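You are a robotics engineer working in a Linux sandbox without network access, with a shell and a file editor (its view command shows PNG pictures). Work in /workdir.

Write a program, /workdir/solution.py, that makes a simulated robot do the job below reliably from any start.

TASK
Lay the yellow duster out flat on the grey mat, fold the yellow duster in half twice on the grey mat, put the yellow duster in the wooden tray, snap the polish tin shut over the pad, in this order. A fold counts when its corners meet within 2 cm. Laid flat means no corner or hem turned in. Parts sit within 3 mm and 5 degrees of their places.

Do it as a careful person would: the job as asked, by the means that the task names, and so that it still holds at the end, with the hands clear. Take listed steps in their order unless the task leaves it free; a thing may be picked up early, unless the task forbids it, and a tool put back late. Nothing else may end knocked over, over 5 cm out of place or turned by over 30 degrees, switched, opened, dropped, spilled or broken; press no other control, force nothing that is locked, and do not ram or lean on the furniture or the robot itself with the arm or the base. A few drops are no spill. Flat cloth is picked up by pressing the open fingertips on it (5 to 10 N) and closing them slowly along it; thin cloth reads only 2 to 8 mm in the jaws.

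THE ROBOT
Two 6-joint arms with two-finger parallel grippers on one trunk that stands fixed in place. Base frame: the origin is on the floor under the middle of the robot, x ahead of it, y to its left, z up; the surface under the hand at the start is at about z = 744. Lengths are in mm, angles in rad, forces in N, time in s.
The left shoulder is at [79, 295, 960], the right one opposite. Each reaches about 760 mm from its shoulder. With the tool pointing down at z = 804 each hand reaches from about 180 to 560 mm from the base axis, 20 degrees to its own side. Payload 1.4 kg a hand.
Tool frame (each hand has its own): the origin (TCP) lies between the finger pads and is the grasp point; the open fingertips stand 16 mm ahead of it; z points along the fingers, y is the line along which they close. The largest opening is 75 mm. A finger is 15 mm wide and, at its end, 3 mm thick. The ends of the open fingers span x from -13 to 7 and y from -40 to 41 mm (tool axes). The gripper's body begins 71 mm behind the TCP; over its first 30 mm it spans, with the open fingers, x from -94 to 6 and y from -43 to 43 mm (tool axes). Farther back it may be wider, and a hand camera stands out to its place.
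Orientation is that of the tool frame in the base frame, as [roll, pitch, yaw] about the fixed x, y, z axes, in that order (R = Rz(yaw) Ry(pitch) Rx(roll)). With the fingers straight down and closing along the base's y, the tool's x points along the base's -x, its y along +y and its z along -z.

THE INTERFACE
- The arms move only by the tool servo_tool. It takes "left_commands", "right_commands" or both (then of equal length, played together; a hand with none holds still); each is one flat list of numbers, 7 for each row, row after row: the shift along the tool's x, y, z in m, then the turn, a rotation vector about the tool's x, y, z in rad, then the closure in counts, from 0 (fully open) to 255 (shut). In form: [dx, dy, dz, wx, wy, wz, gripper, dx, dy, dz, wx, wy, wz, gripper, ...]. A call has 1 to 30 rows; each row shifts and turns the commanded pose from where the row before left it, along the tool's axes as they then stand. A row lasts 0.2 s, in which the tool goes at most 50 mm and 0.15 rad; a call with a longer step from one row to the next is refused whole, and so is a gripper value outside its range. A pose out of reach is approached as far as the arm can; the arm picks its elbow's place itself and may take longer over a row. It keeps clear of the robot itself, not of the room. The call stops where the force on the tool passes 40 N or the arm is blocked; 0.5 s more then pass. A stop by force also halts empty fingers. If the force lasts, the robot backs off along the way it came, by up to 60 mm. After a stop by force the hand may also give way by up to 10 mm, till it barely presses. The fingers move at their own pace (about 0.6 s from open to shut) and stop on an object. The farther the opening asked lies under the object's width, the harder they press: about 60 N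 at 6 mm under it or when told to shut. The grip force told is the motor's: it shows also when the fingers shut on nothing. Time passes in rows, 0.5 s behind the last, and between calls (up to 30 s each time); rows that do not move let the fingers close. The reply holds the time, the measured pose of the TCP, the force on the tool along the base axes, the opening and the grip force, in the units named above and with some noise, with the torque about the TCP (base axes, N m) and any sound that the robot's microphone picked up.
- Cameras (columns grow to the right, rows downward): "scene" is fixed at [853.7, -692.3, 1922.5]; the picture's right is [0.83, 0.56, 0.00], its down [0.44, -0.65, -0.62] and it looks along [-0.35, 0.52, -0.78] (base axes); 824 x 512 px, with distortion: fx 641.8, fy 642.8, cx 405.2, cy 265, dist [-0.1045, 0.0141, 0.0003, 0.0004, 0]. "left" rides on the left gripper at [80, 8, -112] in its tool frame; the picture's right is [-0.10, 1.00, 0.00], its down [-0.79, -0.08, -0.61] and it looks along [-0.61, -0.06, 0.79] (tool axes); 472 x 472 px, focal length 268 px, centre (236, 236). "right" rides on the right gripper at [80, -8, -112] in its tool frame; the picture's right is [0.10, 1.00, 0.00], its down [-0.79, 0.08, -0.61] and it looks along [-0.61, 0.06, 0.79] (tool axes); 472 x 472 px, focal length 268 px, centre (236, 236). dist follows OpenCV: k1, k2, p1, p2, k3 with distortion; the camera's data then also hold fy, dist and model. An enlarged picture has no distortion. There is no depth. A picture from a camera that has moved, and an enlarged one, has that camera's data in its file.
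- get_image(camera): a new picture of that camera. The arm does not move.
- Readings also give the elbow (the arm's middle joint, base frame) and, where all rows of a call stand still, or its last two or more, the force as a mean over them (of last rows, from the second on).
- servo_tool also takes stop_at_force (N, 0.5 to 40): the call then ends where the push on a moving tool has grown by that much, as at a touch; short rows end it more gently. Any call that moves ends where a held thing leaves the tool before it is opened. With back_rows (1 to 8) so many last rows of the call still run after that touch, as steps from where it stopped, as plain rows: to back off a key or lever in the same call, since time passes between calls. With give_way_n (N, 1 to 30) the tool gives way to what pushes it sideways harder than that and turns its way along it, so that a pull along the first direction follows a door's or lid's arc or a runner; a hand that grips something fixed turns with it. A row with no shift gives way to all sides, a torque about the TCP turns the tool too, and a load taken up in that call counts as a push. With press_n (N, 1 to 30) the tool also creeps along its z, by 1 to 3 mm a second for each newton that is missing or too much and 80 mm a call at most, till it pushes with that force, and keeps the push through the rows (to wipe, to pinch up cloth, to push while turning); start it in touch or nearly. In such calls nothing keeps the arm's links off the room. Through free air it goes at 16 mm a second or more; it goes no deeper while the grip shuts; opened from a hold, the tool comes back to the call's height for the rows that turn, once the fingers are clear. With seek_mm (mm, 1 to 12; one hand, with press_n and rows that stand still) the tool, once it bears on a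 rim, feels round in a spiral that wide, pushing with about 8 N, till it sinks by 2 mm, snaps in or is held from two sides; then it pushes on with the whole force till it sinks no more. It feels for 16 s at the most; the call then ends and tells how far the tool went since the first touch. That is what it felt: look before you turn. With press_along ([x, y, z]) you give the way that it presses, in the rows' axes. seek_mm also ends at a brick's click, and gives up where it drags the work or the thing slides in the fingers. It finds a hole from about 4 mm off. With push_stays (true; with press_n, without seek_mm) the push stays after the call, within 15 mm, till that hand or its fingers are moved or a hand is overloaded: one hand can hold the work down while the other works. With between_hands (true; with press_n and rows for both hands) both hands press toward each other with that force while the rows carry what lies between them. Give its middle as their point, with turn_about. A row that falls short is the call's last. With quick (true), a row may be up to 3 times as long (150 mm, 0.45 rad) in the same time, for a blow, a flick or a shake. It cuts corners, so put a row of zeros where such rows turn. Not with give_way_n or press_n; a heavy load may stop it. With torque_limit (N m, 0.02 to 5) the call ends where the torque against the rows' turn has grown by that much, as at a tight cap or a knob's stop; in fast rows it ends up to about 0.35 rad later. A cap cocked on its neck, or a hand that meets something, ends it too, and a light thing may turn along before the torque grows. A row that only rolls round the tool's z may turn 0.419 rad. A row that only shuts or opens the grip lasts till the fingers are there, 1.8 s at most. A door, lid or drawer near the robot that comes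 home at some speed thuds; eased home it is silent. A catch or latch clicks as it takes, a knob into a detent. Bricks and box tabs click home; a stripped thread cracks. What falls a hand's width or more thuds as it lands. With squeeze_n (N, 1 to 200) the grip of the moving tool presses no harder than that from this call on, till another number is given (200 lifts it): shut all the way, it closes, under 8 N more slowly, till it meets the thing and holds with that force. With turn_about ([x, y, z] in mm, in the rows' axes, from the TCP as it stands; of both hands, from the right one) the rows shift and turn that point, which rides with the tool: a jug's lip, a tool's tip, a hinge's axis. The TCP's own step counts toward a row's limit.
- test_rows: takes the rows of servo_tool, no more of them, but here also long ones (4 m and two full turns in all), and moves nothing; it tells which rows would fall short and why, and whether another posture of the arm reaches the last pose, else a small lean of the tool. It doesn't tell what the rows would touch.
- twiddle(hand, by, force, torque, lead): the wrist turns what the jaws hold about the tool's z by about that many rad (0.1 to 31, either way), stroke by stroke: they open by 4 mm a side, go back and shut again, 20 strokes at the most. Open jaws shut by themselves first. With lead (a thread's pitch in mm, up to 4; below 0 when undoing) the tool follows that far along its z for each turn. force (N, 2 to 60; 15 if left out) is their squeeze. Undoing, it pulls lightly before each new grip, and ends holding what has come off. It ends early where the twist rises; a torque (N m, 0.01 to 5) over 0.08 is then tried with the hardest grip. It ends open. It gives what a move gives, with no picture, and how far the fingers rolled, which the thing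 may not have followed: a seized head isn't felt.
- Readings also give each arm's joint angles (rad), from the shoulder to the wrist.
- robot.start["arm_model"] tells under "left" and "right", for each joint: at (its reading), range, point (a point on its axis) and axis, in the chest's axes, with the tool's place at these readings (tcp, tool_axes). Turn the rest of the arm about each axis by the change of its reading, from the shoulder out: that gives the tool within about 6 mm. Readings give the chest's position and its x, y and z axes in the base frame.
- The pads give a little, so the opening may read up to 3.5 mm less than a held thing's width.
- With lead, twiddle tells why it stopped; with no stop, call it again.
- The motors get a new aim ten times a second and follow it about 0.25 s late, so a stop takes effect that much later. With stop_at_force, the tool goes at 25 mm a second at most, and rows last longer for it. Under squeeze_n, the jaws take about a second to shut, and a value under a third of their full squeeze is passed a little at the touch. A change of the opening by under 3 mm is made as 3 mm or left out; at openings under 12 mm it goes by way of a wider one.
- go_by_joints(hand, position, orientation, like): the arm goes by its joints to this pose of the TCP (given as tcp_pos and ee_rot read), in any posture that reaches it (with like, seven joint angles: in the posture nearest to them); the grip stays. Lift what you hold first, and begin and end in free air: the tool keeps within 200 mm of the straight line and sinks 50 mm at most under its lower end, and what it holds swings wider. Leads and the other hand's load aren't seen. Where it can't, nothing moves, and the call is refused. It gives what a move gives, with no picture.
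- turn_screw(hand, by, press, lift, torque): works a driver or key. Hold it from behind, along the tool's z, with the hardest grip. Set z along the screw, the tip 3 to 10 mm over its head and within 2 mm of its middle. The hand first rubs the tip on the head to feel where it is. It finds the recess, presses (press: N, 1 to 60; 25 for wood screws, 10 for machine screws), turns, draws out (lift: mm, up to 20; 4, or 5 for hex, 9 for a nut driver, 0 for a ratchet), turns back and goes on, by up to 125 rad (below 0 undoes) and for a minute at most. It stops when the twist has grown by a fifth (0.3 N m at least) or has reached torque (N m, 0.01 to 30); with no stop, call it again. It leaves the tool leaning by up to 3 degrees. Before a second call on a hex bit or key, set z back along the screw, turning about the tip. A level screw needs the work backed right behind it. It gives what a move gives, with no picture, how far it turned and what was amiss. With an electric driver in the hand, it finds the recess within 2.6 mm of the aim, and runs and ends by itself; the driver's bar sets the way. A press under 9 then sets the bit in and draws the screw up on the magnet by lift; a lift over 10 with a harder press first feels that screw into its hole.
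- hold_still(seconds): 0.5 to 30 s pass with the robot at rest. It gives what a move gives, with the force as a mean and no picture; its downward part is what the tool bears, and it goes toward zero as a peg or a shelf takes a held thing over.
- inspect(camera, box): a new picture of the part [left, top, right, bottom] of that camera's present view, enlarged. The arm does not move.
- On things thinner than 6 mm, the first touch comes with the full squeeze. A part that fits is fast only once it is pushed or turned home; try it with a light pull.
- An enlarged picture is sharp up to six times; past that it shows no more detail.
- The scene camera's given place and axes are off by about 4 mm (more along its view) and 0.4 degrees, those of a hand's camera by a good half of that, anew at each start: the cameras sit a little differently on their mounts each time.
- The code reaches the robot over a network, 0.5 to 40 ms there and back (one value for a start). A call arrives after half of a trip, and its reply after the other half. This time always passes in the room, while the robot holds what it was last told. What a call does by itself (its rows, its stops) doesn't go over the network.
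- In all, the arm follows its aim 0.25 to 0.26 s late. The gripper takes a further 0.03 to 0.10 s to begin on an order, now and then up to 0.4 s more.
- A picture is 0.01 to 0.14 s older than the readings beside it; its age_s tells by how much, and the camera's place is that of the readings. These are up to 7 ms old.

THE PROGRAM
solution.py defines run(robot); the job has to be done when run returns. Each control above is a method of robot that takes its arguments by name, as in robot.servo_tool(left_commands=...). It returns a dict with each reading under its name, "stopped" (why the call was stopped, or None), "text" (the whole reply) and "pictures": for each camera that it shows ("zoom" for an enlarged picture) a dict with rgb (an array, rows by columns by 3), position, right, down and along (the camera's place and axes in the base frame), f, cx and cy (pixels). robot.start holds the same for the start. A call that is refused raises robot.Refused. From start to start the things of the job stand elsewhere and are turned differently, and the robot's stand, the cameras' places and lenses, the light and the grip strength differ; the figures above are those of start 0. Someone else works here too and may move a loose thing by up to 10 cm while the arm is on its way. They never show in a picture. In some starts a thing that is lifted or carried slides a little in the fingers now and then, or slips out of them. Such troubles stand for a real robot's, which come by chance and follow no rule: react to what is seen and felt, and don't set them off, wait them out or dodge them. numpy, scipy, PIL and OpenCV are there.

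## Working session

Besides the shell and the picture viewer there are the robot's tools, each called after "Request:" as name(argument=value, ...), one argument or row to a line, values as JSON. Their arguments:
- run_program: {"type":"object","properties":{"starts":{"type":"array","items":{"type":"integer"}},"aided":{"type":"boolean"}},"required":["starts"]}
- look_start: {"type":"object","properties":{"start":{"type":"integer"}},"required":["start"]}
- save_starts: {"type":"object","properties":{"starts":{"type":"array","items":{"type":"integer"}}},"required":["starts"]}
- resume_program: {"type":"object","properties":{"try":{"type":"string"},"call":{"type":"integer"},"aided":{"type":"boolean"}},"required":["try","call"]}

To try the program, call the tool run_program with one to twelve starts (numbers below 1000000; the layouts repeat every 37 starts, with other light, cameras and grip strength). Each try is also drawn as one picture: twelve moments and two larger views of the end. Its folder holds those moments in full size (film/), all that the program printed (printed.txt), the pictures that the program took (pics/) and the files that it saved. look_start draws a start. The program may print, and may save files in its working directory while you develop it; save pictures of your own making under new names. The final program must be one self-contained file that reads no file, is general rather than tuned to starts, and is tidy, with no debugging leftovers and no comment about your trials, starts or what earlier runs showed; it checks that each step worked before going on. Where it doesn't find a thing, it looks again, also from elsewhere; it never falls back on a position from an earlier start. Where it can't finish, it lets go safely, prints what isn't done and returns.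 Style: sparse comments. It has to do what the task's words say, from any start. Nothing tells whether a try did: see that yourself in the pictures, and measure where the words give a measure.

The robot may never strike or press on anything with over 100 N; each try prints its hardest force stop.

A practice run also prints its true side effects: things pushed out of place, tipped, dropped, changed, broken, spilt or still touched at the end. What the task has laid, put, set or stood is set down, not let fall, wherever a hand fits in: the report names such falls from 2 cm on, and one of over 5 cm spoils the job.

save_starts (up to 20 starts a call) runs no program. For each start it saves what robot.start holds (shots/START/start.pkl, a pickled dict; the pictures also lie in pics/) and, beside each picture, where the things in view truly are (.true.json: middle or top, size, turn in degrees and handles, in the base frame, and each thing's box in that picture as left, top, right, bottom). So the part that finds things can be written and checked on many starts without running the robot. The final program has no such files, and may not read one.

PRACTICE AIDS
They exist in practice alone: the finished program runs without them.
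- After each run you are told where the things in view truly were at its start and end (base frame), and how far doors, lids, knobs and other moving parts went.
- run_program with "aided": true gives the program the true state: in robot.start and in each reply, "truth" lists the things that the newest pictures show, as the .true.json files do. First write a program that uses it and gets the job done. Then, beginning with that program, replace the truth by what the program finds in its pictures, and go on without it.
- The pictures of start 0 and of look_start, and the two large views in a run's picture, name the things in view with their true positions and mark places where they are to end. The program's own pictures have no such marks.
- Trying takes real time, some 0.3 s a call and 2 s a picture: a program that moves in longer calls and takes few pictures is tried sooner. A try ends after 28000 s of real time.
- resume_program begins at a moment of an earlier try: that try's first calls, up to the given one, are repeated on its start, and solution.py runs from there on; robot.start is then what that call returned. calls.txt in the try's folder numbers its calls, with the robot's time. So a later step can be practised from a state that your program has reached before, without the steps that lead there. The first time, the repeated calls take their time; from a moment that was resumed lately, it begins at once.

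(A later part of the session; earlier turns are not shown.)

```bash
cd /workdir; sed -n 282,412p src/60_duster.py
```

```text
        outline = self.look(SCENE, *HANDS)
        ahead, aside = self.bench.work.local(outline.rim).T
        length, over = hem + 285 - ahead.min(), aside[ahead < ahead.min() + 120].max() - self.mat_y - MAT_HALF[1]
        note('TRAILED', float(length), float(over))
        if 20 < length < 210 and outline.sure[ahead.argmin()] or over > 0:
            stops = np.maximum(np.vstack([(240, 330), stops]) * np.clip(length + 70, 180, 350) / 350, [-60, 14])
            hands.carry(stance, [(hem + x, y - np.clip(over + 30, 0, 100), height) for x, height in stops])
        hands.let_go(HANDS)

    def fetch(self, outline, tips, high):
        """Draws the duster across the mat by one tip, to where both hands can get at it."""
        rig, hands, work = self.rig, self.hands, self.bench.work
        goal = work.world((max(self.front, 330) + 130, self.middle - 20))
        way = unit(goal - outline.centre) if norm(goal - outline.centre) > 40 else -work.y
        aims = [(hand, tip) for tip in tips or outline.tips() for hand in HANDS if hands.pose_for(hand, tip_pinch(tip))]
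        if not aims:
            raise Setback('the duster is out of reach')
        if high:
            hand, tip = max(aims, key=lambda aim: aim[1].quality + 0.2 * (aim[0] == RIGHT) - aim[1].point[0] / 500
                            + self.chance.normal(0, 0.1))
        else:
            hand, tip = max(aims, key=lambda aim: aim[1].point @ way + 60 * ((aim[0] == RIGHT) == (way[1] < 0)))
        note('FETCH', hand, high, tip.point)
        self.bench.park(set(HANDS) - {hand})
        self.take_tips({hand: (tip, None)}, outline)
        if high:
            return self.hang(hand)
        end = self.bench.mat.local(rig.tip(hand)[:2] + goal - outline.centre + 80 * way)
        end = self.bench.mat.world(np.clip(end, -190, 190))
        end[0] = np.clip(end[0], 340, 580)
        rig.go({hand: [(at(end, MAT_Z + height), None, None) for height in (70, 12)]})
        hands.let_go([hand])

    def hang(self, hand):
        """Hangs the duster from one hand and trails it across the mat."""
        x, side = max(self.front + 50, 350), -SIDEWAYS[hand]
        stops = [(x + 60, 0, 400), (x, 150, 400), (x + 50, -40, 200), (x + 130, -190, 70), (x + 140, -200, 12)]
        self.hands.carry({hand: (vec(0, 0), tool(0))}, [(x, self.mat_y + side * y, height) for x, y, height in stops])
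        self.hands.let_go([hand])

    def unfold(self, outline):
        """Opens a fold that went wrong, by its top layer."""
        shape = Rectangle(outline, self.bench.work)
        note('UNFOLD', shape.lengths, float(shape.dent))
        if shape.width > SIDE - 30 and shape.dent < 40:
            self.take_hem({LEFT: shape.corners[3], RIGHT: shape.corners[2]}, outline, near=False, inset=20)
            return self.trail()
        corner = min(outline.rim, key=lambda point: norm(point - shape.corners[2]))
        self.take_top(RIGHT, even_pinch(corner + 50 * unit(outline.centre - corner), shape.inward(2)[1]), outline)
        self.hang(RIGHT)

    def take_top(self, hand, pinch, outline):
        self.bench.park(set(HANDS) - {hand})
        self.approach(self.hands.poses_for({hand: pinch}), outline, 90)
        self.hands.grasp(hand, lambda _: pinch)
        self.hands.lift([hand], 70)

    def retrieve(self, outline):
        """Lifts the duster out of the tray by its top layer and trails it onto the mat."""
        work, tray = self.bench.work, self.find_tray()
        points = outline.points[::7]
        room = np.minimum([outline.distance(point) for point in points], abs(abs(tray.local(points)).max(1) - TRAY_INSIDE / 2))
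        spot = min(points[room > min(room.max(), 50) - 5], key=lambda point: point @ (work.y - work.x / 2))
        note('RETRIEVE', spot, float(room.max()))
        self.take_top(LEFT, even_pinch(spot, work.y), outline)
        (x, y), near = work.local(spot), max(self.front, 330) + 110
        stops = [(x, y - 20, 200), (near, y - 70, 420), (near, self.mat_y + 130, 420), (near, self.mat_y + 90, 200),
                 (near, self.mat_y - 40, 70), (near, self.mat_y - 50, 14)]
        self.hands.carry({LEFT: (vec(0, 0), tool(work.yaw))}, stops)
        self.hands.let_go([LEFT])
        self.folded = False

    # folding

    def take_middles(self, sides, outline):
        """Pinches each hand's side halfway between its near and far corner, anew if the cloth gathers unevenly."""
        hands = self.hands

        def pinch(hand, near, far):
            out = unit(near - far)
            return even_pinch((near + far) / 2 + SIDEWAYS[hand] * 12 * across(out), out, FACING[hand])

        def lopsided(hand, seen):
            near, far = sides[hand]
            found = [seen.corner_near(corner + 15 * way * unit(far - near), 28) for corner, way in ((near, 1), (far, -1))]
            note('LOPSIDED', hand, *[None if corner is None else float(norm(corner - self.rig.tip(hand)[:2])) for corner in found], measure(), self.rig.tip(hand))
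            return self.rig.gap(hand) > 6 or all(corner is not None for corner in found) and np.ptp(
                np.linalg.norm(found - self.rig.tip(hand)[:2], axis=1)) > 14

        poses, waiting = hands.poses_for({hand: pinch(hand, *sides[hand]) for hand in HANDS}), HANDS
        self.approach(poses, outline, 140)
        for again in (True, False):
            for hand in waiting:
                hands.grasp(hand, lambda _: pinch(hand, *self.corners_seen(hand, *sides[hand])))
            seen = again and self.look(SCENE, *HANDS)
            waiting = [hand for hand in HANDS if again and lopsided(hand, seen)]
            if waiting:
                hands.smooth_out(waiting, even=True)
                hands.hover({hand: poses[hand] for hand in waiting}, 140)

    def fold_once(self, outline):
        """Lifts the duster by the middles of its sides and trails both halves away from the crease."""
        hands, work = self.hands, self.bench.work
        flat = Rectangle(outline, work)
        note('FLAT', *flatness(self, outline))
        self.flat = true('yellow duster') #dev
        self.take_middles({LEFT: flat.corners[[0, 3]], RIGHT: flat.corners[[1, 2]]}, outline)
        hands.lift(HANDS, 200)
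        stance = self.square_stance(SIDE - 2 * 12 + 5)
        crease, y = max(self.near + 16, 300), np.clip(-205, self.mat_y - 62, self.mat_y + 62)
        hands.carry(stance, [(crease + 280, y, 200)], rest=3)
        snap(self, 'half')
        stops = [(265, 160), (205, 130), (60, 40), (30, 16), (16, 7)]
        hands.carry(stance, [(crease + x, y, height) for x, height in stops], step=36)
        hands.let_go(HANDS, 30, 14)
        self.folded = True
        outline = self.survey(crease + 85 - self.front)
        strip = Rectangle(outline, work)
        note('STRIP', 'lengths', strip.lengths, 'dent', float(strip.dent), 'flat was', flat.lengths, measure())
        if strip.dent > 14 or abs(strip.lengths - [flat.width, flat.depth / 2] * 2).max() > 14:
            raise Setback('the first fold is not neat')
        return outline

    def fold_twice(self, outline):
        """Takes the strip's left corners, draws it toward them and lays them on its right corners."""
        rig, hands, work = self.rig, self.hands, self.bench.work
        strip = Rectangle(outline, work)
        frame = Frame((0, 0), strip.yaw)

        bite = 29
        layers(self.flat)
```

```bash
cd /workdir; cat src/30_outline.py src/40_bench.py src/80_run.py
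```

```text
# ---------------------------------------------------------------- outlines

def filled(mask):
    contours, _ = cv2.findContours(mask.astype(np.uint8), cv2.RETR_EXTERNAL, cv2.CHAIN_APPROX_NONE)
    return cv2.drawContours(np.zeros(mask.shape, np.uint8), contours, -1, 1, cv2.FILLED) > 0


def fit_line(points):
    middle = points.mean(0)
    direction = np.linalg.svd(points - middle, full_matrices=False)[2][0]
    return middle, direction * np.sign(direction @ (points[-1] - points[0]))


def crossing(first, second):
    return first[0] + first[1] * ((second[0] - first[0]) @ across(second[1])) / (first[1] @ across(second[1]) + 1e-9)


def straight_run(points, slack=6):
    """The chord from the first point as far as the points keep to a straight line."""
    for end in range(10, len(points), 3):
        if abs((points[:end] - points[0]) @ across(unit(points[end] - points[0]))).max() > slack:
            return points[end - 3] - points[0]
    return points[-1] - points[0]


class Tip:
    """A place on the rim; its quality tells how much it looks like one of the duster's corners."""

    def __init__(self, outline, index):
        sides = [outline.rim[(index + way * np.arange(200)) % len(outline.rim)] for way in (1, -1)]
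        lines = [fit_line(side[5:26]) for side in sides]
        self.point = outline.rim[index]
        self.angle = (heading(lines[1][1]) - heading(lines[0][1])) % (2 * np.pi)
        self.inward = toward(heading(lines[0][1]) + self.angle / 2)
        self.hems = [straight_run(side) for side in sides]
        self.blunt = norm(crossing(*lines) - self.point)
        if self.blunt < 9 and abs(self.angle - np.pi / 2) < 0.45:
            self.point = crossing(*lines)
        square = np.exp(-((self.angle - np.pi / 2) / 0.35) ** 2 - (max(self.blunt - 4, 0) / 7) ** 2)
        straight = np.mean([min(norm(hem) / 120, 1) for hem in self.hems])
        self.quality = max(square * (0.4 + 0.6 * straight), float(np.interp(self.angle, (1.1, 2.6), (0.45, 0))))

    def link(self, other):
        """How likely the other tip is the next corner along one of this one's hems."""
        chord = other.point - self.point
        fits = max(np.exp(-(wrap(heading(hem) - heading(chord)) / 0.22) ** 2) * min(norm(hem) / norm(chord), 1) ** 0.5
                   for hem in self.hems)
        return self.quality * fits * np.interp(norm(chord), (120, 320, 375, 410), (0, 1, 1, 0))


class Outline:
    """Where a thing lies: of its colour in some view and of another in none."""

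    CELL = 2

    def __init__(self, frame, views, colour=View.yellow, z=MAT_Z + 2, thinnest=1):
        self.grid, self.views = Grid(frame, 560, self.CELL), views
        level = self.grid.level(z)
        seen, bare = np.zeros((2, *level.shape[:2]), bool)
        for view in views:
            thing = filled(colour(view))
            seen |= view.sample(thing, level) > 0.5
            bare |= view.sample(~thing & ~view.hidden, level) > 0.5
        mask = largest(grown(shrunk(seen & ~bare, thinnest), thinnest))
        self.mask = filled(largest(mask | seen & shrunk(grown(mask, 8), 8)))
        self.area = self.mask.sum() * self.CELL ** 2
        if self.area < 2500:
            raise Setback('it is not in sight')
        contour = max(cv2.findContours(self.mask.astype(np.uint8), cv2.RETR_EXTERNAL, cv2.CHAIN_APPROX_NONE)[0],
                      key=len)[:, 0]
        self.rim, self.sure = self.traced(contour, grown(bare, 3)[contour[:, 1], contour[:, 0]])
        self.points = self.grid.points[self.mask]
        self.centre = self.points.mean(0)

    def traced(self, contour, sure):
        """The rim anticlockwise in steps of one cell, and where it borders on bare table."""
        rim = gaussian_filter1d(self.grid.place(contour), 1.2, axis=0, mode='wrap')
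        if cv2.contourArea(rim.astype(np.float32), True) < 0:
            rim, sure = rim[::-1], sure[::-1]
        way = np.r_[0, np.cumsum(np.linalg.norm(np.diff(rim, axis=0), axis=1))]
        steps = np.arange(0, way[-1], self.CELL)
        return np.c_[np.interp(steps, way, rim[:, 0]), np.interp(steps, way, rim[:, 1])], np.interp(steps, way, sure) > 0.5

    def strayed(self, other):
        """How far most of the rim lies from the other outline's."""
        rim = self.rim[self.sure] if self.sure.any() else self.rim
        return np.median(np.linalg.norm(rim[::4, None] - other.rim, axis=2).min(1))

    def distance(self, point):
        return np.linalg.norm(self.rim - point, axis=1).min()

    def corner(self, guess, inward, reach=20):
        """The corner near the guess whose edges face against these two directions."""
        along = np.roll(self.rim, -3, 0) - np.roll(self.rim, 3, 0)
        facing = np.c_[-along[:, 1], along[:, 0]] @ inward.T / (np.linalg.norm(along, axis=1, keepdims=True) + 1e-9)
        for _ in range(2):
            local = (self.rim - guess) @ inward.T
            on_edge = self.sure[:, None] & (facing > 0.85) & (abs(local) < reach) & (abs(local[:, ::-1] - 28) < 24)
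            guess = guess + [np.median(local[on, k]) if on.sum() > 4 else 0 for k, on in enumerate(on_edge.T)] @ inward
            reach = 12
        return guess

    def right_end(self, yaw, depth):
        """The near and far corner at the right end of a strip that lies about square with the yaw, and its frame."""
        best = (-1, None, None)
        for frame in (Frame((0, 0), yaw + swing) for swing in np.arange(-0.36, 0.37, 0.02)):
            x, y = frame.local(self.rim[self.sure]).T
            x, y = x[y < y.min() + 100], y[y < y.min() + 100]
            end = np.median(y[y < y.min() + 12])
            near, far = np.percentile(x, (8, 92))
            near, far = (near, near + depth) if near < np.median(x) - depth / 2 and far - near < depth - 15 else (far - depth, far)
            support = (np.minimum.reduce([abs(x - near), abs(x - far), abs(y - end)]) < 3).sum()
            if support > best[0]:
                best = (support, frame, frame.world([(near, end), (far, end)]))
        _, frame, guesses = best
        return [self.corner(guess, np.array([way * frame.x, frame.y])) for guess, way in zip(guesses, (1, -1))], frame

    def corner_near(self, guess, reach):
        """The nearest tip that is about square, or None."""
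        points = [tip.point for tip in self.tips() if tip.angle < 2.1 and norm(tip.point - guess) < reach]
        return min(points, key=lambda point: norm(point - guess), default=None)

    def tips(self):
        """The places where the rim sticks out, and plain places between them."""
        ahead, behind = (np.roll(self.rim, shift, 0) - self.rim for shift in (-18, 18))
        angles = (np.arctan2(behind[:, 1], behind[:, 0]) - np.arctan2(ahead[:, 1], ahead[:, 0])) % (2 * np.pi)
        free, found = self.sure & (angles < 3.4), []
        for index in np.argsort(angles):
            if free[index]:
                found.append(Tip(self, index))
                free[np.arange(index - 20, index + 21) % len(free)] = False
        return found


class Rectangle:
    """The four straight edges that fit an outline; the corners run anticlockwise from the near left one."""

    def __init__(self, outline, frame):
        rim = outline.rim
        corners = cv2.boxPoints(cv2.minAreaRect(rim.astype(np.float32))).astype(float)
        angles = [(heading(corner - corners.mean(0)) - frame.yaw - np.pi / 2) % (2 * np.pi) for corner in corners]
        corners = corners[np.argsort(angles)]
        for slack in (30, 12, 6):
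            lines = []
            for start, end in zip(corners, np.roll(corners, -1, 0)):
                along, off = ((rim - start) @ np.c_[unit(end - start), across(unit(end - start))]).T
                near = (abs(along / norm(end - start) - 0.5) < 0.42) & (abs(off) < slack) & outline.sure
                lines.append(fit_line(rim[near]) if near.sum() > 10 else (start, unit(end - start)))
            corners = np.array([crossing(lines[i - 1], lines[i]) for i in range(4)])
        self.corners, self.centre = corners, corners.mean(0)
        self.edges = np.roll(corners, -1, 0) - corners
        self.lengths = np.linalg.norm(self.edges, axis=1)
        self.width, self.depth = self.lengths[0::2].mean(), self.lengths[1::2].mean()
        self.yaw = heading(self.edges[1] - self.edges[3])
        border = np.vstack([corner + np.outer(np.linspace(0, 1, 60), edge) for corner, edge in zip(corners, self.edges)])
        apart = np.linalg.norm(border[:, None] - rim, axis=2)
        self.dent = max(apart.min(0)[outline.sure].max(initial=0), apart.min(1)[outline.sure[apart.argmin(1)]].max(initial=0))

    def misfit(self, first, second):
        """How far the edges are from having these two lengths in turn."""
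        return min(abs(self.lengths - sides).max() for sides in ([first, second] * 2, [second, first] * 2))

    def inward(self, corner):
        """The directions of the two edges that leave a corner."""
        return np.array([unit(self.edges[corner]), across(unit(self.edges[corner]))])

    def middle(self, edge):
        """An edge's middle and the direction along it."""
        return self.corners[edge] + self.edges[edge] / 2, unit(self.edges[edge])


def best_path(gain):
    """The columns of the way down the rows that gains most, and its mean gain."""
    total, moves = np.zeros(gain.shape[1]), []
    for row in gain[::-1]:
        options = np.array([np.roll(total, -move) - 0.5 * abs(move) for move in (-1, 0, 1)])
        options[0, 0] = options[2, -1] = -np.inf
        total = options.max(0) + row
        moves.append(options.argmax(0) - 1)
    path = [total.argmax()]
    for move in moves[:0:-1]:
        path.append(path[-1] + move[path[-1]])
    return np.array(path), total.max() / len(gain)


def top_edge(view, start, along, inward, z):
    """How far inward of the start the innermost edge runs that shows as a sharp step to a darker outside."""
    cell = 0.5
    ways, depths = np.arange(0, 56, cell), np.arange(-14, 54, cell)
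    points = start + ways[:, None, None] * along + depths[:, None] * inward
    points = np.dstack([points, np.full(points.shape[:2], z)])
    light = np.where(view.sample(view.hidden, points) < 0.5, view.sample(view.light, points), np.nan)
    fine, broad = (gaussian_filter(light, (1.5, width), order=(0, 1)) for width in (0.8, 3))
    step = np.nan_to_num(fine - broad)
    gain = np.clip(step / (1.5 * np.median(abs(step[:, depths > 20])) + 1e-4), -1, 5)
    places = []
    for _ in range(5):
        path, sharpness = best_path(gain)
        DBG.append((points[np.arange(len(path)), path], sharpness, np.percentile(depths[path[:60]], 10))) #dev
        if sharpness < 2.4:
            break
        places.append(np.percentile(depths[path[:60]], 10))
        gain[abs(np.arange(len(depths)) - path[:, None]) < 4] = -1
    return max(places, default=0.0)


def far_edge(view, start, inward, z):
    """How far inward of the start the duster begins."""
    depths = np.arange(-18, 40, 0.5)
    points = start + depths[:, None] * inward + np.arange(-1.5, 2)[:, None, None] * across(inward)
    bare = view.sample(~view.yellow(), np.dstack([points, np.full(points.shape[:2], z)])) > 0.5
    return depths[0] + 0.5 * np.median(bare.sum(1))


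# ---------------------------------------------------------------- the workplace

ARM_SPREAD = vec(*[0.03] * 6, *[6] * 3, *[0.004] * 3, *[2] * 3)
PARKED = {LEFT: (vec(330, 330, 1040), tool(0, 0.2), OPEN), RIGHT: (vec(330, -330, 1040), tool(0, 0.2), OPEN)}
STAY = (None, None, None)


class Bench:
    """The robot at the table, and where the mat lies."""

    def __init__(self, robot):
        self.rig = Rig(robot)
        self.mat = self.work = None
        self.usual = {}

    def find_mat(self):
        rig = self.rig
        for attempt in range(3):
            view = rig.masked(View(rig.picture(SCENE)), SCENE)
            rough = rough_mat(view)

            def model(x):
                return [(view.moved(turn(x[:3]), view.position, x[3:6]), Frame(rough.origin + x[6:8], rough.yaw + x[8]))]

            fit, support = fit_to_rim(model, vec(*[0.005] * 3, *[4] * 3, 30, 30, 0.1), (14, 6, 3), 0.5)
            if support >= 25:
                rig.scene_error, self.mat = fit[:6], model(fit)[0][1]
                rig.mat, self.work = self.mat, Frame((0, 0), self.mat.yaw)
                return
            rig.go({hand: (tip + [-70, 0, 60 * attempt], R, grip) for hand, (tip, R, grip) in PARKED.items()})
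        raise Setback('the grey mat is not in sight')

    def calibrate(self):
        """Learns how each arm's readings are off, from several views of the mat's edges."""
        rig = self.rig
        tours = {LEFT: [(170, 200, 300, 0.4), (-20, 250, 240, -0.3), (60, 330, 380, 0.2), (100, 150, 400, -0.3)],
                 RIGHT: [(170, -190, 300, -0.3), (-80, -220, 240, 0.4), (130, 130, 330, 0.0), (60, -150, 420, 0.2)]}
        seen = {hand: [] for hand in HANDS}
        for stops in zip(*tours.values()):
            goals = {}
            for hand, (x, y, height, swing) in zip(tours, stops):
                target = at(self.mat.world((x, y)), MAT_Z)
                goals[hand] = (*rig.viewpoint(hand, target, height, bearing(hand, target) + swing), OPEN)
            rig.move(goals, rest=1)
            for hand in HANDS:
                seen[hand].append((rig.masked(View(rig.picture(hand)), hand), rig.reading(hand)))
        for hand in HANDS:
            def model(x):
                return [(rig.corrected(view, hand, reading, x), self.mat) for view, reading in seen[hand]]

            errors, support = fit_to_rim(model, ARM_SPREAD, (36, 16, 6, 3), 0.7)
            note('calibrated', hand, np.degrees(errors[:6]), errors[6:9], np.degrees(errors[9:12]), errors[12:], support)
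            if support < 80:
                raise Setback("the mat's edges are not in sight")
            rig.errors[hand] = self.usual[hand] = errors

    def sighted(self, hand):
        """The hand's view; the mat's edges in it tell how the arm is off in this posture."""
        rig = self.rig
        view, reading = View(rig.picture(hand)), rig.reading(hand)
        view.hidden = rig.masked(rig.corrected(view, hand, reading, rig.errors[hand]), hand).hidden

        def errors(change):
            return self.usual[hand] + np.r_[change, np.zeros(6)]

        change, support = fit_to_rim(lambda x: [(rig.corrected(view, hand, reading, errors(x)), self.mat)],
                                     vec(*[0.008] * 6, *[2] * 3), (12, 4), 0.7)
        rig.errors[hand] = self.usual[hand] #dev
        before = rig.pose(hand) #dev
        rig.errors[hand] = errors(change * (support >= 20))
        note('  sighted', hand, support, rig.tip(hand) - before[0], 57.3 * before[1] @ turn_between(before[1], rig.pose(hand)[1]))
        return rig.corrected(view, hand, reading, rig.errors[hand])

    def on_mat(self, points, margin=0):
        return (abs(self.mat.local(points)) < MAT_HALF - margin).all()

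    def clears(self, tip, R):
        """Whether the hand keeps off the mat and off what stands beside it."""
        parts = tip + (np.vstack([PALM, box((-100, 10), (-66, 66), (-101, -200)), HAND_CAMERA]) - TIP) @ R.T
        side = self.mat.local(parts)[:, 1]
        return (parts[:, 2] - MAT_Z > np.select([side > MAT_HALF[1] + 15, side < -MAT_HALF[1] - 55], [36, 155], 12)).all()

    def overlook(self, hand, point, height=420):
        target = at(point, MAT_Z)
        return (*self.rig.viewpoint(hand, target, height, bearing(hand, target) / 2), OPEN)

    def scene_view(self, xs=(-300, 300), ys=(-290, 520)):
        corners = [at(self.mat.world(corner), MAT_Z) for corner in itertools.product(xs, ys)]
        return self.rig.look(SCENE, self.rig.window(self.rig.scene, corners))

    def peering(self, hand, frame, target):
        """A pose for a close, slanting view of the target from the frame's right and, if possible, its far side."""
        for ahead, azimuth, aside in itertools.product(np.arange(-0.4, 0.9, 0.15), (1.9, 1.55, 1.2, 0.85), (0, -0.25, 0.25)):
            R, sight = tool(frame.yaw + azimuth), unit(at(ahead * frame.x + 0.55 * frame.y, -1))
            seen = R @ unit(vec(-0.22, aside, 1))
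            R = turn(unit(np.cross(seen, sight)) * np.arccos(seen @ sight)) @ R
            tip = target - 235 * sight - R @ (EYE - TIP)
            if self.rig.fits(hand, tip, R, 0.08) and self.clears(tip, R):
                note('PEERING', hand, float(ahead), azimuth, aside)
                return tip, R, OPEN
        raise Setback('the arm cannot look there')

    def press(self, hand, goal=STAY, rows=5, force=8, **options):
        """Presses straight down while the rows run."""
        down = [round(float(v), 3) for v in -UP @ self.rig.pose(hand)[1]]
        return self.rig.move({hand: goal}, rows=rows, press_n=force, press_along=down, **options)

    def touch(self, hand, force=8):
        """Sinks until the fingertips bear on something, and tells at what height."""
        for _ in range(4):
            before = self.rig.tip(hand)[2]
            self.press(hand, force=force)
            if self.rig.force(hand)[2] > force / 2 or abs(self.rig.tip(hand)[2] - before) < 1:
                break
        return self.rig.tip(hand)[2]

    def park(self, hands=HANDS):
        rig = self.rig
        rig.go({hand: [(at(rig.tip(hand), max(rig.tip(hand)[2], 900)), None, None), PARKED[hand]] for hand in hands})


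# ---------------------------------------------------------------- the job

ROUNDS, TIMES = 16, 7


class Job:
    STEPS = ('laying the duster out', 'folding it', 'putting it in the tray', 'putting the pad in the tin',
             'snapping the tin shut')

    def __init__(self, robot):
        self.bench, self.done = Bench(robot), 0

    def get_ready(self):
        self.bench.find_mat()
        self.bench.calibrate()

    def do_duster(self):
        duster = Duster(self.bench)

        def whole():
            self.done = 0
            outline = duster.spread(ROUNDS)
            self.done = 1
            duster.fold_twice(duster.fold_once(outline))
            self.done = 2
            duster.stow()
            self.done = 3

        tried(TIMES, whole, duster.hands.give_back)

    def do_tin(self):
        tin = Tin(self.bench)
        self.bench.park([RIGHT])
        for step in (tin.put_pad, tin.put_lid):
            tried(5, step, tin.give_back)
            self.done += 1


def run(robot):
    job = Job(robot)
    try:
        tried(2, job.get_ready, job.bench.park)
        job.do_duster()
        job.do_tin()
        print('Done.')
    except (Setback, robot.Refused) as trouble:
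        print(f'Not done: {", ".join(Job.STEPS[job.done:])} ({trouble}).')
    with contextlib.suppress(Setback, robot.Refused):
        job.bench.park()
```

```bash
cd /workdir; cat dev/debug.py; cat dev/x9.py; cat dev/build.sh; cat dev/final.py; cat dev/ge.py
```

```text
# ---- dev hooks
import time as _t, pickle as _p
np.set_printoptions(linewidth=220,suppress=True,precision=1)
_LOG=open('log.txt','w'); _S={'n':0,'truth':None,'img':0,'t0':_t.time(),'time':0}
def note(*a): print(*[round(x,2) if isinstance(x,float) else x for x in a],file=_LOG,flush=True)
LIMIT=[700,2400]
class Watchdog(BaseException): pass
class Spy:
    def __init__(s,r): s.r=r; s.start=r.start; s.Refused=r.Refused; _S['truth']=r.start.get('truth')
    def __getattr__(s,name):
        f=getattr(s.r,name)
        def call(**k):
            if _S['n']>LIMIT[0] or _t.time()-_S['t0']>LIMIT[1]: raise Watchdog()
            t=_t.time(); r=f(**k); _S['n']+=1
            if r.get('truth'): _S['truth']=r['truth']
            if 'time_s' in r:
                _S['time']=r['time_s']
                extra=[l for l in r['text'].split('\n') if l and not l.startswith(('left_','right_','chest','time_s','left joints','right joints','taken'))]
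                hs=[h for h in HANDS if h+'_commands' in k] or [k.get('hand','left')]
                note(f"  #{_S['n']} {name} t={r['time_s']} w={_t.time()-_S['t0']:.0f}",len(k.get(hs[0]+'_commands',[]))//7,{a:b for a,b in k.items() if 'commands' not in a and a!='press_along'} or '',*[f"{h[0]}{np.round(r[h+'_tcp_pos']).astype(int).tolist()} F{np.round(r[h+'_contact_force']).astype(int).tolist()} g{r[h+'_finger_gap']}" for h in hs],*extra)
            return r
        return call
def true(name):
    return next((x for x in (_S['truth'] or []) if x['name']==name and 'centre' in x),None)
def show(bench,o,marks=(),tag=''):
    g=Grid(Frame(bench.mat.world((0,40)),bench.mat.yaw+np.pi/2),350,1.4); L=g.level(MAT_Z+2)[::-1,:][::1,::-1][:, :]
    L=g.level(MAT_Z+2)[:,::-1]
    def px(p):
        q=(g.frame.local(p)-g.ticks[0])/g.cell; return (int(round(len(g.ticks)-1-q[0])),int(round(q[1])))
    im=np.zeros(L.shape,np.float32); done=np.zeros(L.shape[:2],bool)
    for v in o.views[::-1]:
        c=np.dstack([v.sample(v.rgb[...,i],L) for i in (2,1,0)]); ok=(v.sample(~v.hidden|v.yellow(),L)>.5)&~done
        im[ok]=c[ok]; done|=ok
    im=np.ascontiguousarray(np.clip(np.nan_to_num(im)*1.3,0,255).astype(np.uint8))
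    for p,s in zip(o.rim,o.sure): cv2.circle(im,px(p),0,(0,255,0) if s else (0,0,255))
    d=true('yellow duster'); _S['img']+=1; s=f"{_S['img']} #{_S['n']} t={_S['time']:.0f} A={o.area/SIDE**2:.2f}"
    if d:
        for i,c in enumerate(d['own_corners']):
            cv2.circle(im,px(c),3,(255,0,255),-1); cv2.putText(im,f'{i}:{c[2]-744:.0f}',px(c),0,.45,(255,255,255),1)
        note('VIEW',s,'corners',np.array(d['own_corners']).astype(int).tolist(),'open',d['lies_open'],'top',d['top_z']); s+=f" open={d['lies_open']}"
    else: note('VIEW',s)
    for h in HANDS: cv2.drawMarker(im,px(bench.rig.tip(h)),(255,255,0),cv2.MARKER_CROSS,10,1)
    for m in marks: cv2.drawMarker(im,px(m),(0,0,255),cv2.MARKER_TILTED_CROSS,10,1)
    cv2.putText(im,s+' '+tag,(4,im.shape[0]-8),0,.55,(255,255,255),1)
    cv2.imwrite(f"v{_S['img']:02d}.jpg",im)
    _p.dump(dict(rim=o.rim,sure=o.sure,mask=np.packbits(o.mask),shape=o.mask.shape,mat=(bench.mat.origin,bench.mat.yaw),truth=d),open(f"o{_S['img']:02d}.pkl",'wb'))
def snap(b,name,hand=None):
    rig=b.rig; _S['img']+=1
    if hand: v=rig.look(hand)
    else:
        P=[rig.tip(h)+d for h in HANDS if b.hands.holds(h) for d in (vec(0,0,80),vec(0,0,-100))]+[at(b.bench.mat.world((x,y)),744) for x in (-200,100) for y in (220,-120)]
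        v=rig.zoom_on(P)
    cv2.imwrite(f"v{_S['img']:02d}.jpg",cv2.putText(v.rgb[...,::-1].copy(),name,(4,40),0,.7,(255,255,255),1))
    d=true('yellow duster')
    if d: note('SNAP',_S['img'],name,'corners',np.array(d['own_corners']).astype(int).tolist(),'open',d['lies_open'],'top',d['top_z'],*[rig.tip(h) for h in HANDS])
def run(robot):
    import traceback
    _S['t0']=_t.time()
    try: main(Spy(robot))
    except (Exception,Watchdog): note(traceback.format_exc()); print(traceback.format_exc().strip().split('\n')[-1])
def dump(views,tip,*a):
    d=true('yellow duster'); C=np.array(d['own_corners']) if d else np.zeros((0,3)); ims=[]
    for v in views:
        im=v.rgb[...,::-1].copy()
        cv2.drawMarker(im,tuple(int(x) for x in v.project(tip)),(0,0,255),cv2.MARKER_TILTED_CROSS,12,1)
        for i,c in enumerate(C): cv2.putText(im,str(i),tuple(int(x) for x in np.clip(v.project(c),-99,9999)),0,.6,(255,0,255),2)
        ims.append(cv2.resize(im,(int(im.shape[1]*472/im.shape[0]),472)))
    _S['img']+=1; cv2.imwrite(f"v{_S['img']:02d}.jpg",np.hstack(ims))
    note('TIP',_S['img'],tip,*a,'corners',C.astype(int).tolist(),'err',C[C[:,2].argmin()]-tip if len(C) else '')
def ready(robot,cls=None):
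    b=(cls or Bench)(robot); rig=b.rig; key=str(np.round(rig.scene.position,1).tolist())
    _r.seed(key+str(robot.start.get('time_s',0))+str(_t.time()))
    if key in CALIB and robot.start.get('time_s',0)>1:
        c=CALIB[key]; rig.errors={h:np.array(c[h]) for h in HANDS}; rig.scene_error=np.array(c['scene']); b.usual=dict(rig.errors); rig.mat=b.mat=Frame(*c['mat']); b.work=Frame((0,0),b.mat.yaw)
    else: b.find_mat(); b.calibrate()
    open('calib.txt','w').write(repr({key:dict({h:rig.errors[h].tolist() for h in HANDS},scene=rig.scene_error.tolist(),mat=(b.mat.origin.tolist(),b.mat.yaw),work=(b.work.origin.tolist(),b.work.yaw))}))
    return b
import random as _r
def variant(name,options):
    v=_r.choice(options); note('VARIANT',name,v); return v
def measure():
    d=true('yellow duster')
    if not d: return ''
    C=np.array(d['own_corners']); D=np.linalg.norm(C[:,None]-C,axis=2)+1e4*np.eye(4)
    return f"TRUE {C.astype(int).tolist()} pairs {np.sort(D,1)[:,0].round()} all {D[D<1e4].max():.0f} top {d['top_z']}"
def keep(t,tag,view):
    _S['img']+=1
    _p.dump(dict(tag=tag,rgb=view.rgb,position=view.position,axes=view.axes,focal=view.focal,centre=view.centre,dist=view.dist,hidden=view.hidden,truth=_S['truth'],pose=t.rig.pose(LEFT),gap=t.rig.gap(LEFT),mat=t.bench.mat.origin),open(f"k{_S['img']:02d}.pkl",'wb'))
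    cv2.imwrite(f"k{_S['img']:02d}.jpg",view.rgb[...,::-1])
def fault(s): note('FAULT',s)
def peek(rig,hand,tag,point=None,half=75):
    tip,R=rig.pose(hand); p=tip if point is None else point
    eye=vec(80,8 if hand==LEFT else -8,-112)-TIP; s=1 if hand==LEFT else -1
    ax=np.array([[-.1*s,1,0],[-.79,-.08*s,-.61],[-.61,-.06*s,.79]]); l=ax@((p-tip)@R-eye); c=236+268*l[:2]/l[2]
    c=np.clip(c,half,472-half)
    im=rig.picture(hand,[c[0]-half,c[1]-half,c[0]+half,c[1]+half])['rgb'][...,::-1].copy(); _S['img']+=1
    cv2.imwrite(f"p{hand[0]}{_S['img']:02d}.jpg",cv2.putText(im,tag,(4,70),0,1.2,(255,255,255),2))
    note('PEEK',_S['img'],hand,tag,tip,rig.gap(hand),rig.force(hand),measure())
def closeup(b,o):
    v=b.rig.zoom_on([at(p,750) for p in o.rim[::5]]); _S['img']+=1
    cv2.imwrite(f"v{_S['img']:02d}.jpg",v.rgb[...,::-1]); note('SNAP',_S['img'],'closeup')

def lidstate(R,name='polish tin lid'):
    l,t=true(name),true('polish tin')
    if not(l and t): return 'none'
    d=np.subtract(l['centre'],t['centre'])
    return f"TRUE off {(d[:2]@R[:2,:2]).round(1).tolist()} z {l['centre'][2]} tilt {l['tilt']} tin {t['centre']} {t['tilt']}"
def zoomed(t,tag,point,radius):
    rig=t.rig; tip,R=rig.pose(LEFT); eye=vec(80,8,-112)-TIP
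    ax=np.array([[-.1,1,0],[-.79,-.08,-.61],[-.61,-.06,.79]]); l=ax@((point-tip)@R-eye); c=236+268*l[:2]/l[2]; h=268*radius/l[2]*1.1
    c=np.clip(c,h,472-h); keep(t,'z'+tag,rig.look(LEFT,[c[0]-h,c[1]-h,c[0]+h,c[1]+h]))
def released(b,tag):
    b.rig.picture(SCENE,[0,0,824,512]) if 0 else b.rig.picture(SCENE)
    d=true('yellow duster')
    if not d: return
    C=np.array(d['own_corners'])
    if tag=='before':
        _S['held']=[int(np.argmin(np.linalg.norm(C-b.rig.tip(h),axis=1))) for h in HANDS]
        _S['dist']=[int(norm(C[i]-b.rig.tip(h))) for i,h in zip(_S['held'],HANDS)]; _S['C']=C
    else: note('RELEASED dist',_S['dist'],'z',[int(C[i,2]-744) for i in _S['held']],'moved',[(C[i]-_S['C'][i])[:2].astype(int).tolist() for i in _S['held']])
def flatness(d,o):
    s=Rectangle(o,d.bench.work); return 'lengths',s.lengths,'dent',float(s.dent),'area',float(o.area/SIDE**2),'yaw',s.yaw*57.3,measure()
def marked(view,spots,tag):
    im=view.rgb[...,::-1].copy(); P=view.project(spots[[0,0,-1,-1],[0,-1,-1,0]]).round().astype(np.int32); cv2.polylines(im,[P],True,(0,0,255)); _S['img']+=1
    cv2.imwrite(f"pr{_S['img']:02d}.jpg",cv2.putText(im,tag,(4,70),0,1.2,(255,255,255),2)); note('PEEK',_S['img'],'right raised',tag,measure())
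def layers(flat=None):
    if flat:
        F=np.array(flat['own_corners']); m=F[:,:2].mean(0); _S['order']=[int(np.argmax((F[:,:2]-m)@q)) for q in ([-1,-1],[1,-1],[1,1],[-1,1])]
    d=true('yellow duster')
    return np.array(d['own_corners'])[_S['order']] if d and 'order' in _S else None
DBG=[]
def pack_view(v): return dict(rgb=v.rgb,position=v.position,axes=v.axes,focal=v.focal,centre=v.centre,dist=v.dist,hidden=v.hidden)
def keeps(t,hand,views,K,top):
    _S['img']+=1; L=layers(); v=views[1]
    _p.dump(dict(hand=hand,L=L,corner=(K.origin,K.yaw),views=[pack_view(v) for v in views]),open(f"g{_S['img']:02d}.pkl",'wb'))
    grid=Grid(Frame(K.world((-30,25)),K.yaw),60,0.4); Lv=grid.level(PACK_Z)
    im=np.nan_to_num(np.dstack([v.sample(v.rgb[...,i],Lv) for i in (2,1,0)])); im=np.ascontiguousarray(np.clip(im*1.25,0,255).astype(np.uint8))
    px=lambda p:tuple(int(x) for x in (grid.frame.local(p)-grid.ticks[0])/grid.cell)
    for pts,s,p in DBG:
        for q in pts[::4]: cv2.circle(im,px(q),0,(0,0,255) if s>=2.4 else (255,0,0))
    cv2.circle(im,px(K.origin),3,(255,0,0),-1); cv2.circle(im,px(K.world((-top[0],top[1]))),3,(0,0,255),-1)
    im=np.ascontiguousarray(im[::-1]); cv2.putText(im,f'{-top[0]:.0f},{top[1]:.0f} '+(str((L[3]-L[:3]).round().astype(int)[:,:2].tolist()).replace(' ','') if L is not None else ''),(3,294),0,.4,(255,255,255),1)
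    cv2.imwrite(f"g{_S['img']:02d}.jpg",im); note('GLIMPSE',_S['img'],*[f'{p:.0f}:{s:.1f}' for _,s,p in DBG])
def corner_shots(d,corners,tag):
    if not V.get('shots'): return
    vs=[d.rig.zoom_on([at(c+s,748) for s in itertools.product((-45,45),repeat=2)]) for c in corners]; _S['img']+=1
    _p.dump(dict(tag=tag,corners=corners,truth=true('yellow duster'),views=[pack_view(v) for v in vs]),open(f"c{_S['img']:02d}.pkl",'wb'))
    cv2.imwrite(f"c{_S['img']:02d}.jpg",np.hstack([cv2.resize(v.rgb[...,::-1],(412,256)) for v in vs])); note('CORNERS',_S['img'],tag)
V={}
ROUNDS,TIMES=14,6
V={'shots':1}
def main(robot):
    LIMIT[:]=[1800,1750]
    j=Job.__new__(Job); j.bench=ready(robot); j.done=0
    try: j.do_duster()
    except Setback as e: note('GAVE UP',e); j.bench.park()
    LIMIT[1]+=250
    j.do_tin(); j.bench.park(); note('TIN',lidstate(np.eye(3)))
#!/bin/sh
cd /workdir; cat src/*.py dev/debug.py $@ > solution.py
python3 - >> solution.py <<'E'
import glob
C={}
for f in sorted(glob.glob('/workdir/runs/*/calib.txt')): C.update(eval(open(f).read()))
print('CALIB='+repr(C))
E
python3 -m py_compile solution.py
import glob,re,ast,sys
src=''.join(open(f).read() for f in sorted(glob.glob('/workdir/src/*.py')))
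hooks='note|show|snap|keep|keeps|layers|peek|closeup|marked|corner_shots|released|zoomed|fault'
out=[l for l in src.split('\n') if not l.rstrip().endswith('#dev') and not re.match(r'\s*(%s)\('%hooks,l)]
s='\n'.join(out).replace('except Setback as setback:','except Setback:').rstrip()+'\n'
tree=ast.parse(s)
import builtins
defined=set(dir(builtins))
for n in ast.walk(tree):
    if isinstance(n,(ast.FunctionDef,ast.ClassDef)): defined.add(n.name)
    elif isinstance(n,ast.Name) and isinstance(n.ctx,ast.Store): defined.add(n.id)
    elif isinstance(n,ast.arg): defined.add(n.arg)
    elif isinstance(n,ast.alias): defined.add((n.asname or n.name).split('.')[0])
    elif isinstance(n,ast.ExceptHandler) and n.name: defined.add(n.name)
loads={n.id for n in ast.walk(tree) if isinstance(n,ast.Name) and isinstance(n.ctx,ast.Load)}
attrs={n.attr for n in ast.walk(tree) if isinstance(n,ast.Attribute) and isinstance(n.ctx,ast.Load)}
print('undefined',loads-defined)
print('unused',sorted(x for x in defined-set(dir(builtins))-loads-attrs if not x.startswith('_') and x!='run'))
print('unused attrs',{n.attr for n in ast.walk(tree) if isinstance(n,ast.Attribute) and isinstance(n.ctx,ast.Store)}-attrs)
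for f in ast.walk(tree):
    if isinstance(f,ast.FunctionDef):
        st={n.id for n in ast.walk(f) if isinstance(n,ast.Name) and isinstance(n.ctx,ast.Store)}|{a.arg for a in f.args.args}
        ld={n.id for n in ast.walk(f) if isinstance(n,ast.Name) and isinstance(n.ctx,ast.Load)}
        if st-ld-{'_','self'}: print(' in',f.name,st-ld-{'_','self'})
print(len(s.split('\n')),'lines; long',[i+1 for i,l in enumerate(s.split('\n')) if len(l)>130])
open(sys.argv[1] if len(sys.argv)>1 else '/workdir/solution.py','w').write(s)
exec(open('/workdir/dev/cs.py').read().split("def widths")[0])
def edges(view, start, along, inward, z):
    cell = 0.5
    ways, depths = np.arange(0, 44, cell), np.arange(-14, 54, cell)
    points = start + ways[:, None, None] * along + depths[:, None] * inward
    points = np.dstack([points, np.full(points.shape[:2], z)])
    light = np.where(view.sample(view.hidden, points) < 0.5, view.sample(view.light, points), np.nan)
    fine, broad = (gaussian_filter(light, (1.5, width), order=(0, 1)) for width in (0.8, 3))
    step = np.nan_to_num(fine - broad)
    gain = np.clip(step / (1.5 * np.median(abs(step[:, depths > 20])) + 1e-4), -1, 5)
    found=[]
    for _ in range(7):
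        path, sharpness = best_path(gain)
        if sharpness < 2.0: break
        g=gain[np.arange(len(path)),path]
        found.append((depths[path[:6]].mean(),sharpness,g[:24].mean(),points[np.arange(len(path)),path],g))
        gain[abs(np.arange(len(depths)) - path[:, None]) < 4] = -1
    return found
ims=[]; rows=[]
fs=[f for f in sorted(glob.glob('runs/*/g*.pkl'))]
for f in fs:
    g=pickle.load(open(f,'rb')); L=g['L']
    if L is None: continue
    v=unpack(g['views'][1]); K=Frame(*g['corner']); inward=np.array([-K.x,K.y]); D=np.linalg.norm(L[:,None]-L,axis=2).max()
    if D>60: continue
    ey=edges(v,K.origin+6*inward[0],*inward,PACK_Z)
    y=max([e[0] for e in ey if e[2]>2.2 and e[1]>2.4],default=0)
    grid=Grid(Frame(K.world((-20,15)),K.yaw),40,0.35); Lv=grid.level(PACK_Z)
    im=np.nan_to_num(np.dstack([v.sample(v.rgb[...,i],Lv) for i in (2,1,0)])); im=np.ascontiguousarray(np.clip(im*1.25,0,255).astype(np.uint8))
    px=lambda p:tuple(int(x) for x in (grid.frame.local(p)-grid.ticks[0])/grid.cell)
    for e in ey:
        for q,gg in list(zip(e[3],e[4]))[::4]: cv2.circle(im,px(q),0,(0,0,255) if e[2]>2.2 and e[1]>2.4 else (255,0,0))
    cv2.circle(im,px(K.world((0,y))),3,(0,0,255),-1); cv2.circle(im,px(K.origin),3,(255,0,0),-1)
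    im=np.ascontiguousarray(im[::-1]); cv2.putText(im,f'{len(ims)} {g["hand"][0]} D{D:.0f} y{y:.0f} t{(L[3,1]-L[:3,1].min()):.0f}',(3,14),0,.45,(255,255,255),1); ims.append(im)
ims+=[ims[0]*0]*(-len(ims)%9)
cv2.imwrite('/tmp/a.jpg',np.vstack([np.hstack(ims[i:i+9]) for i in range(0,len(ims),9)]))
```

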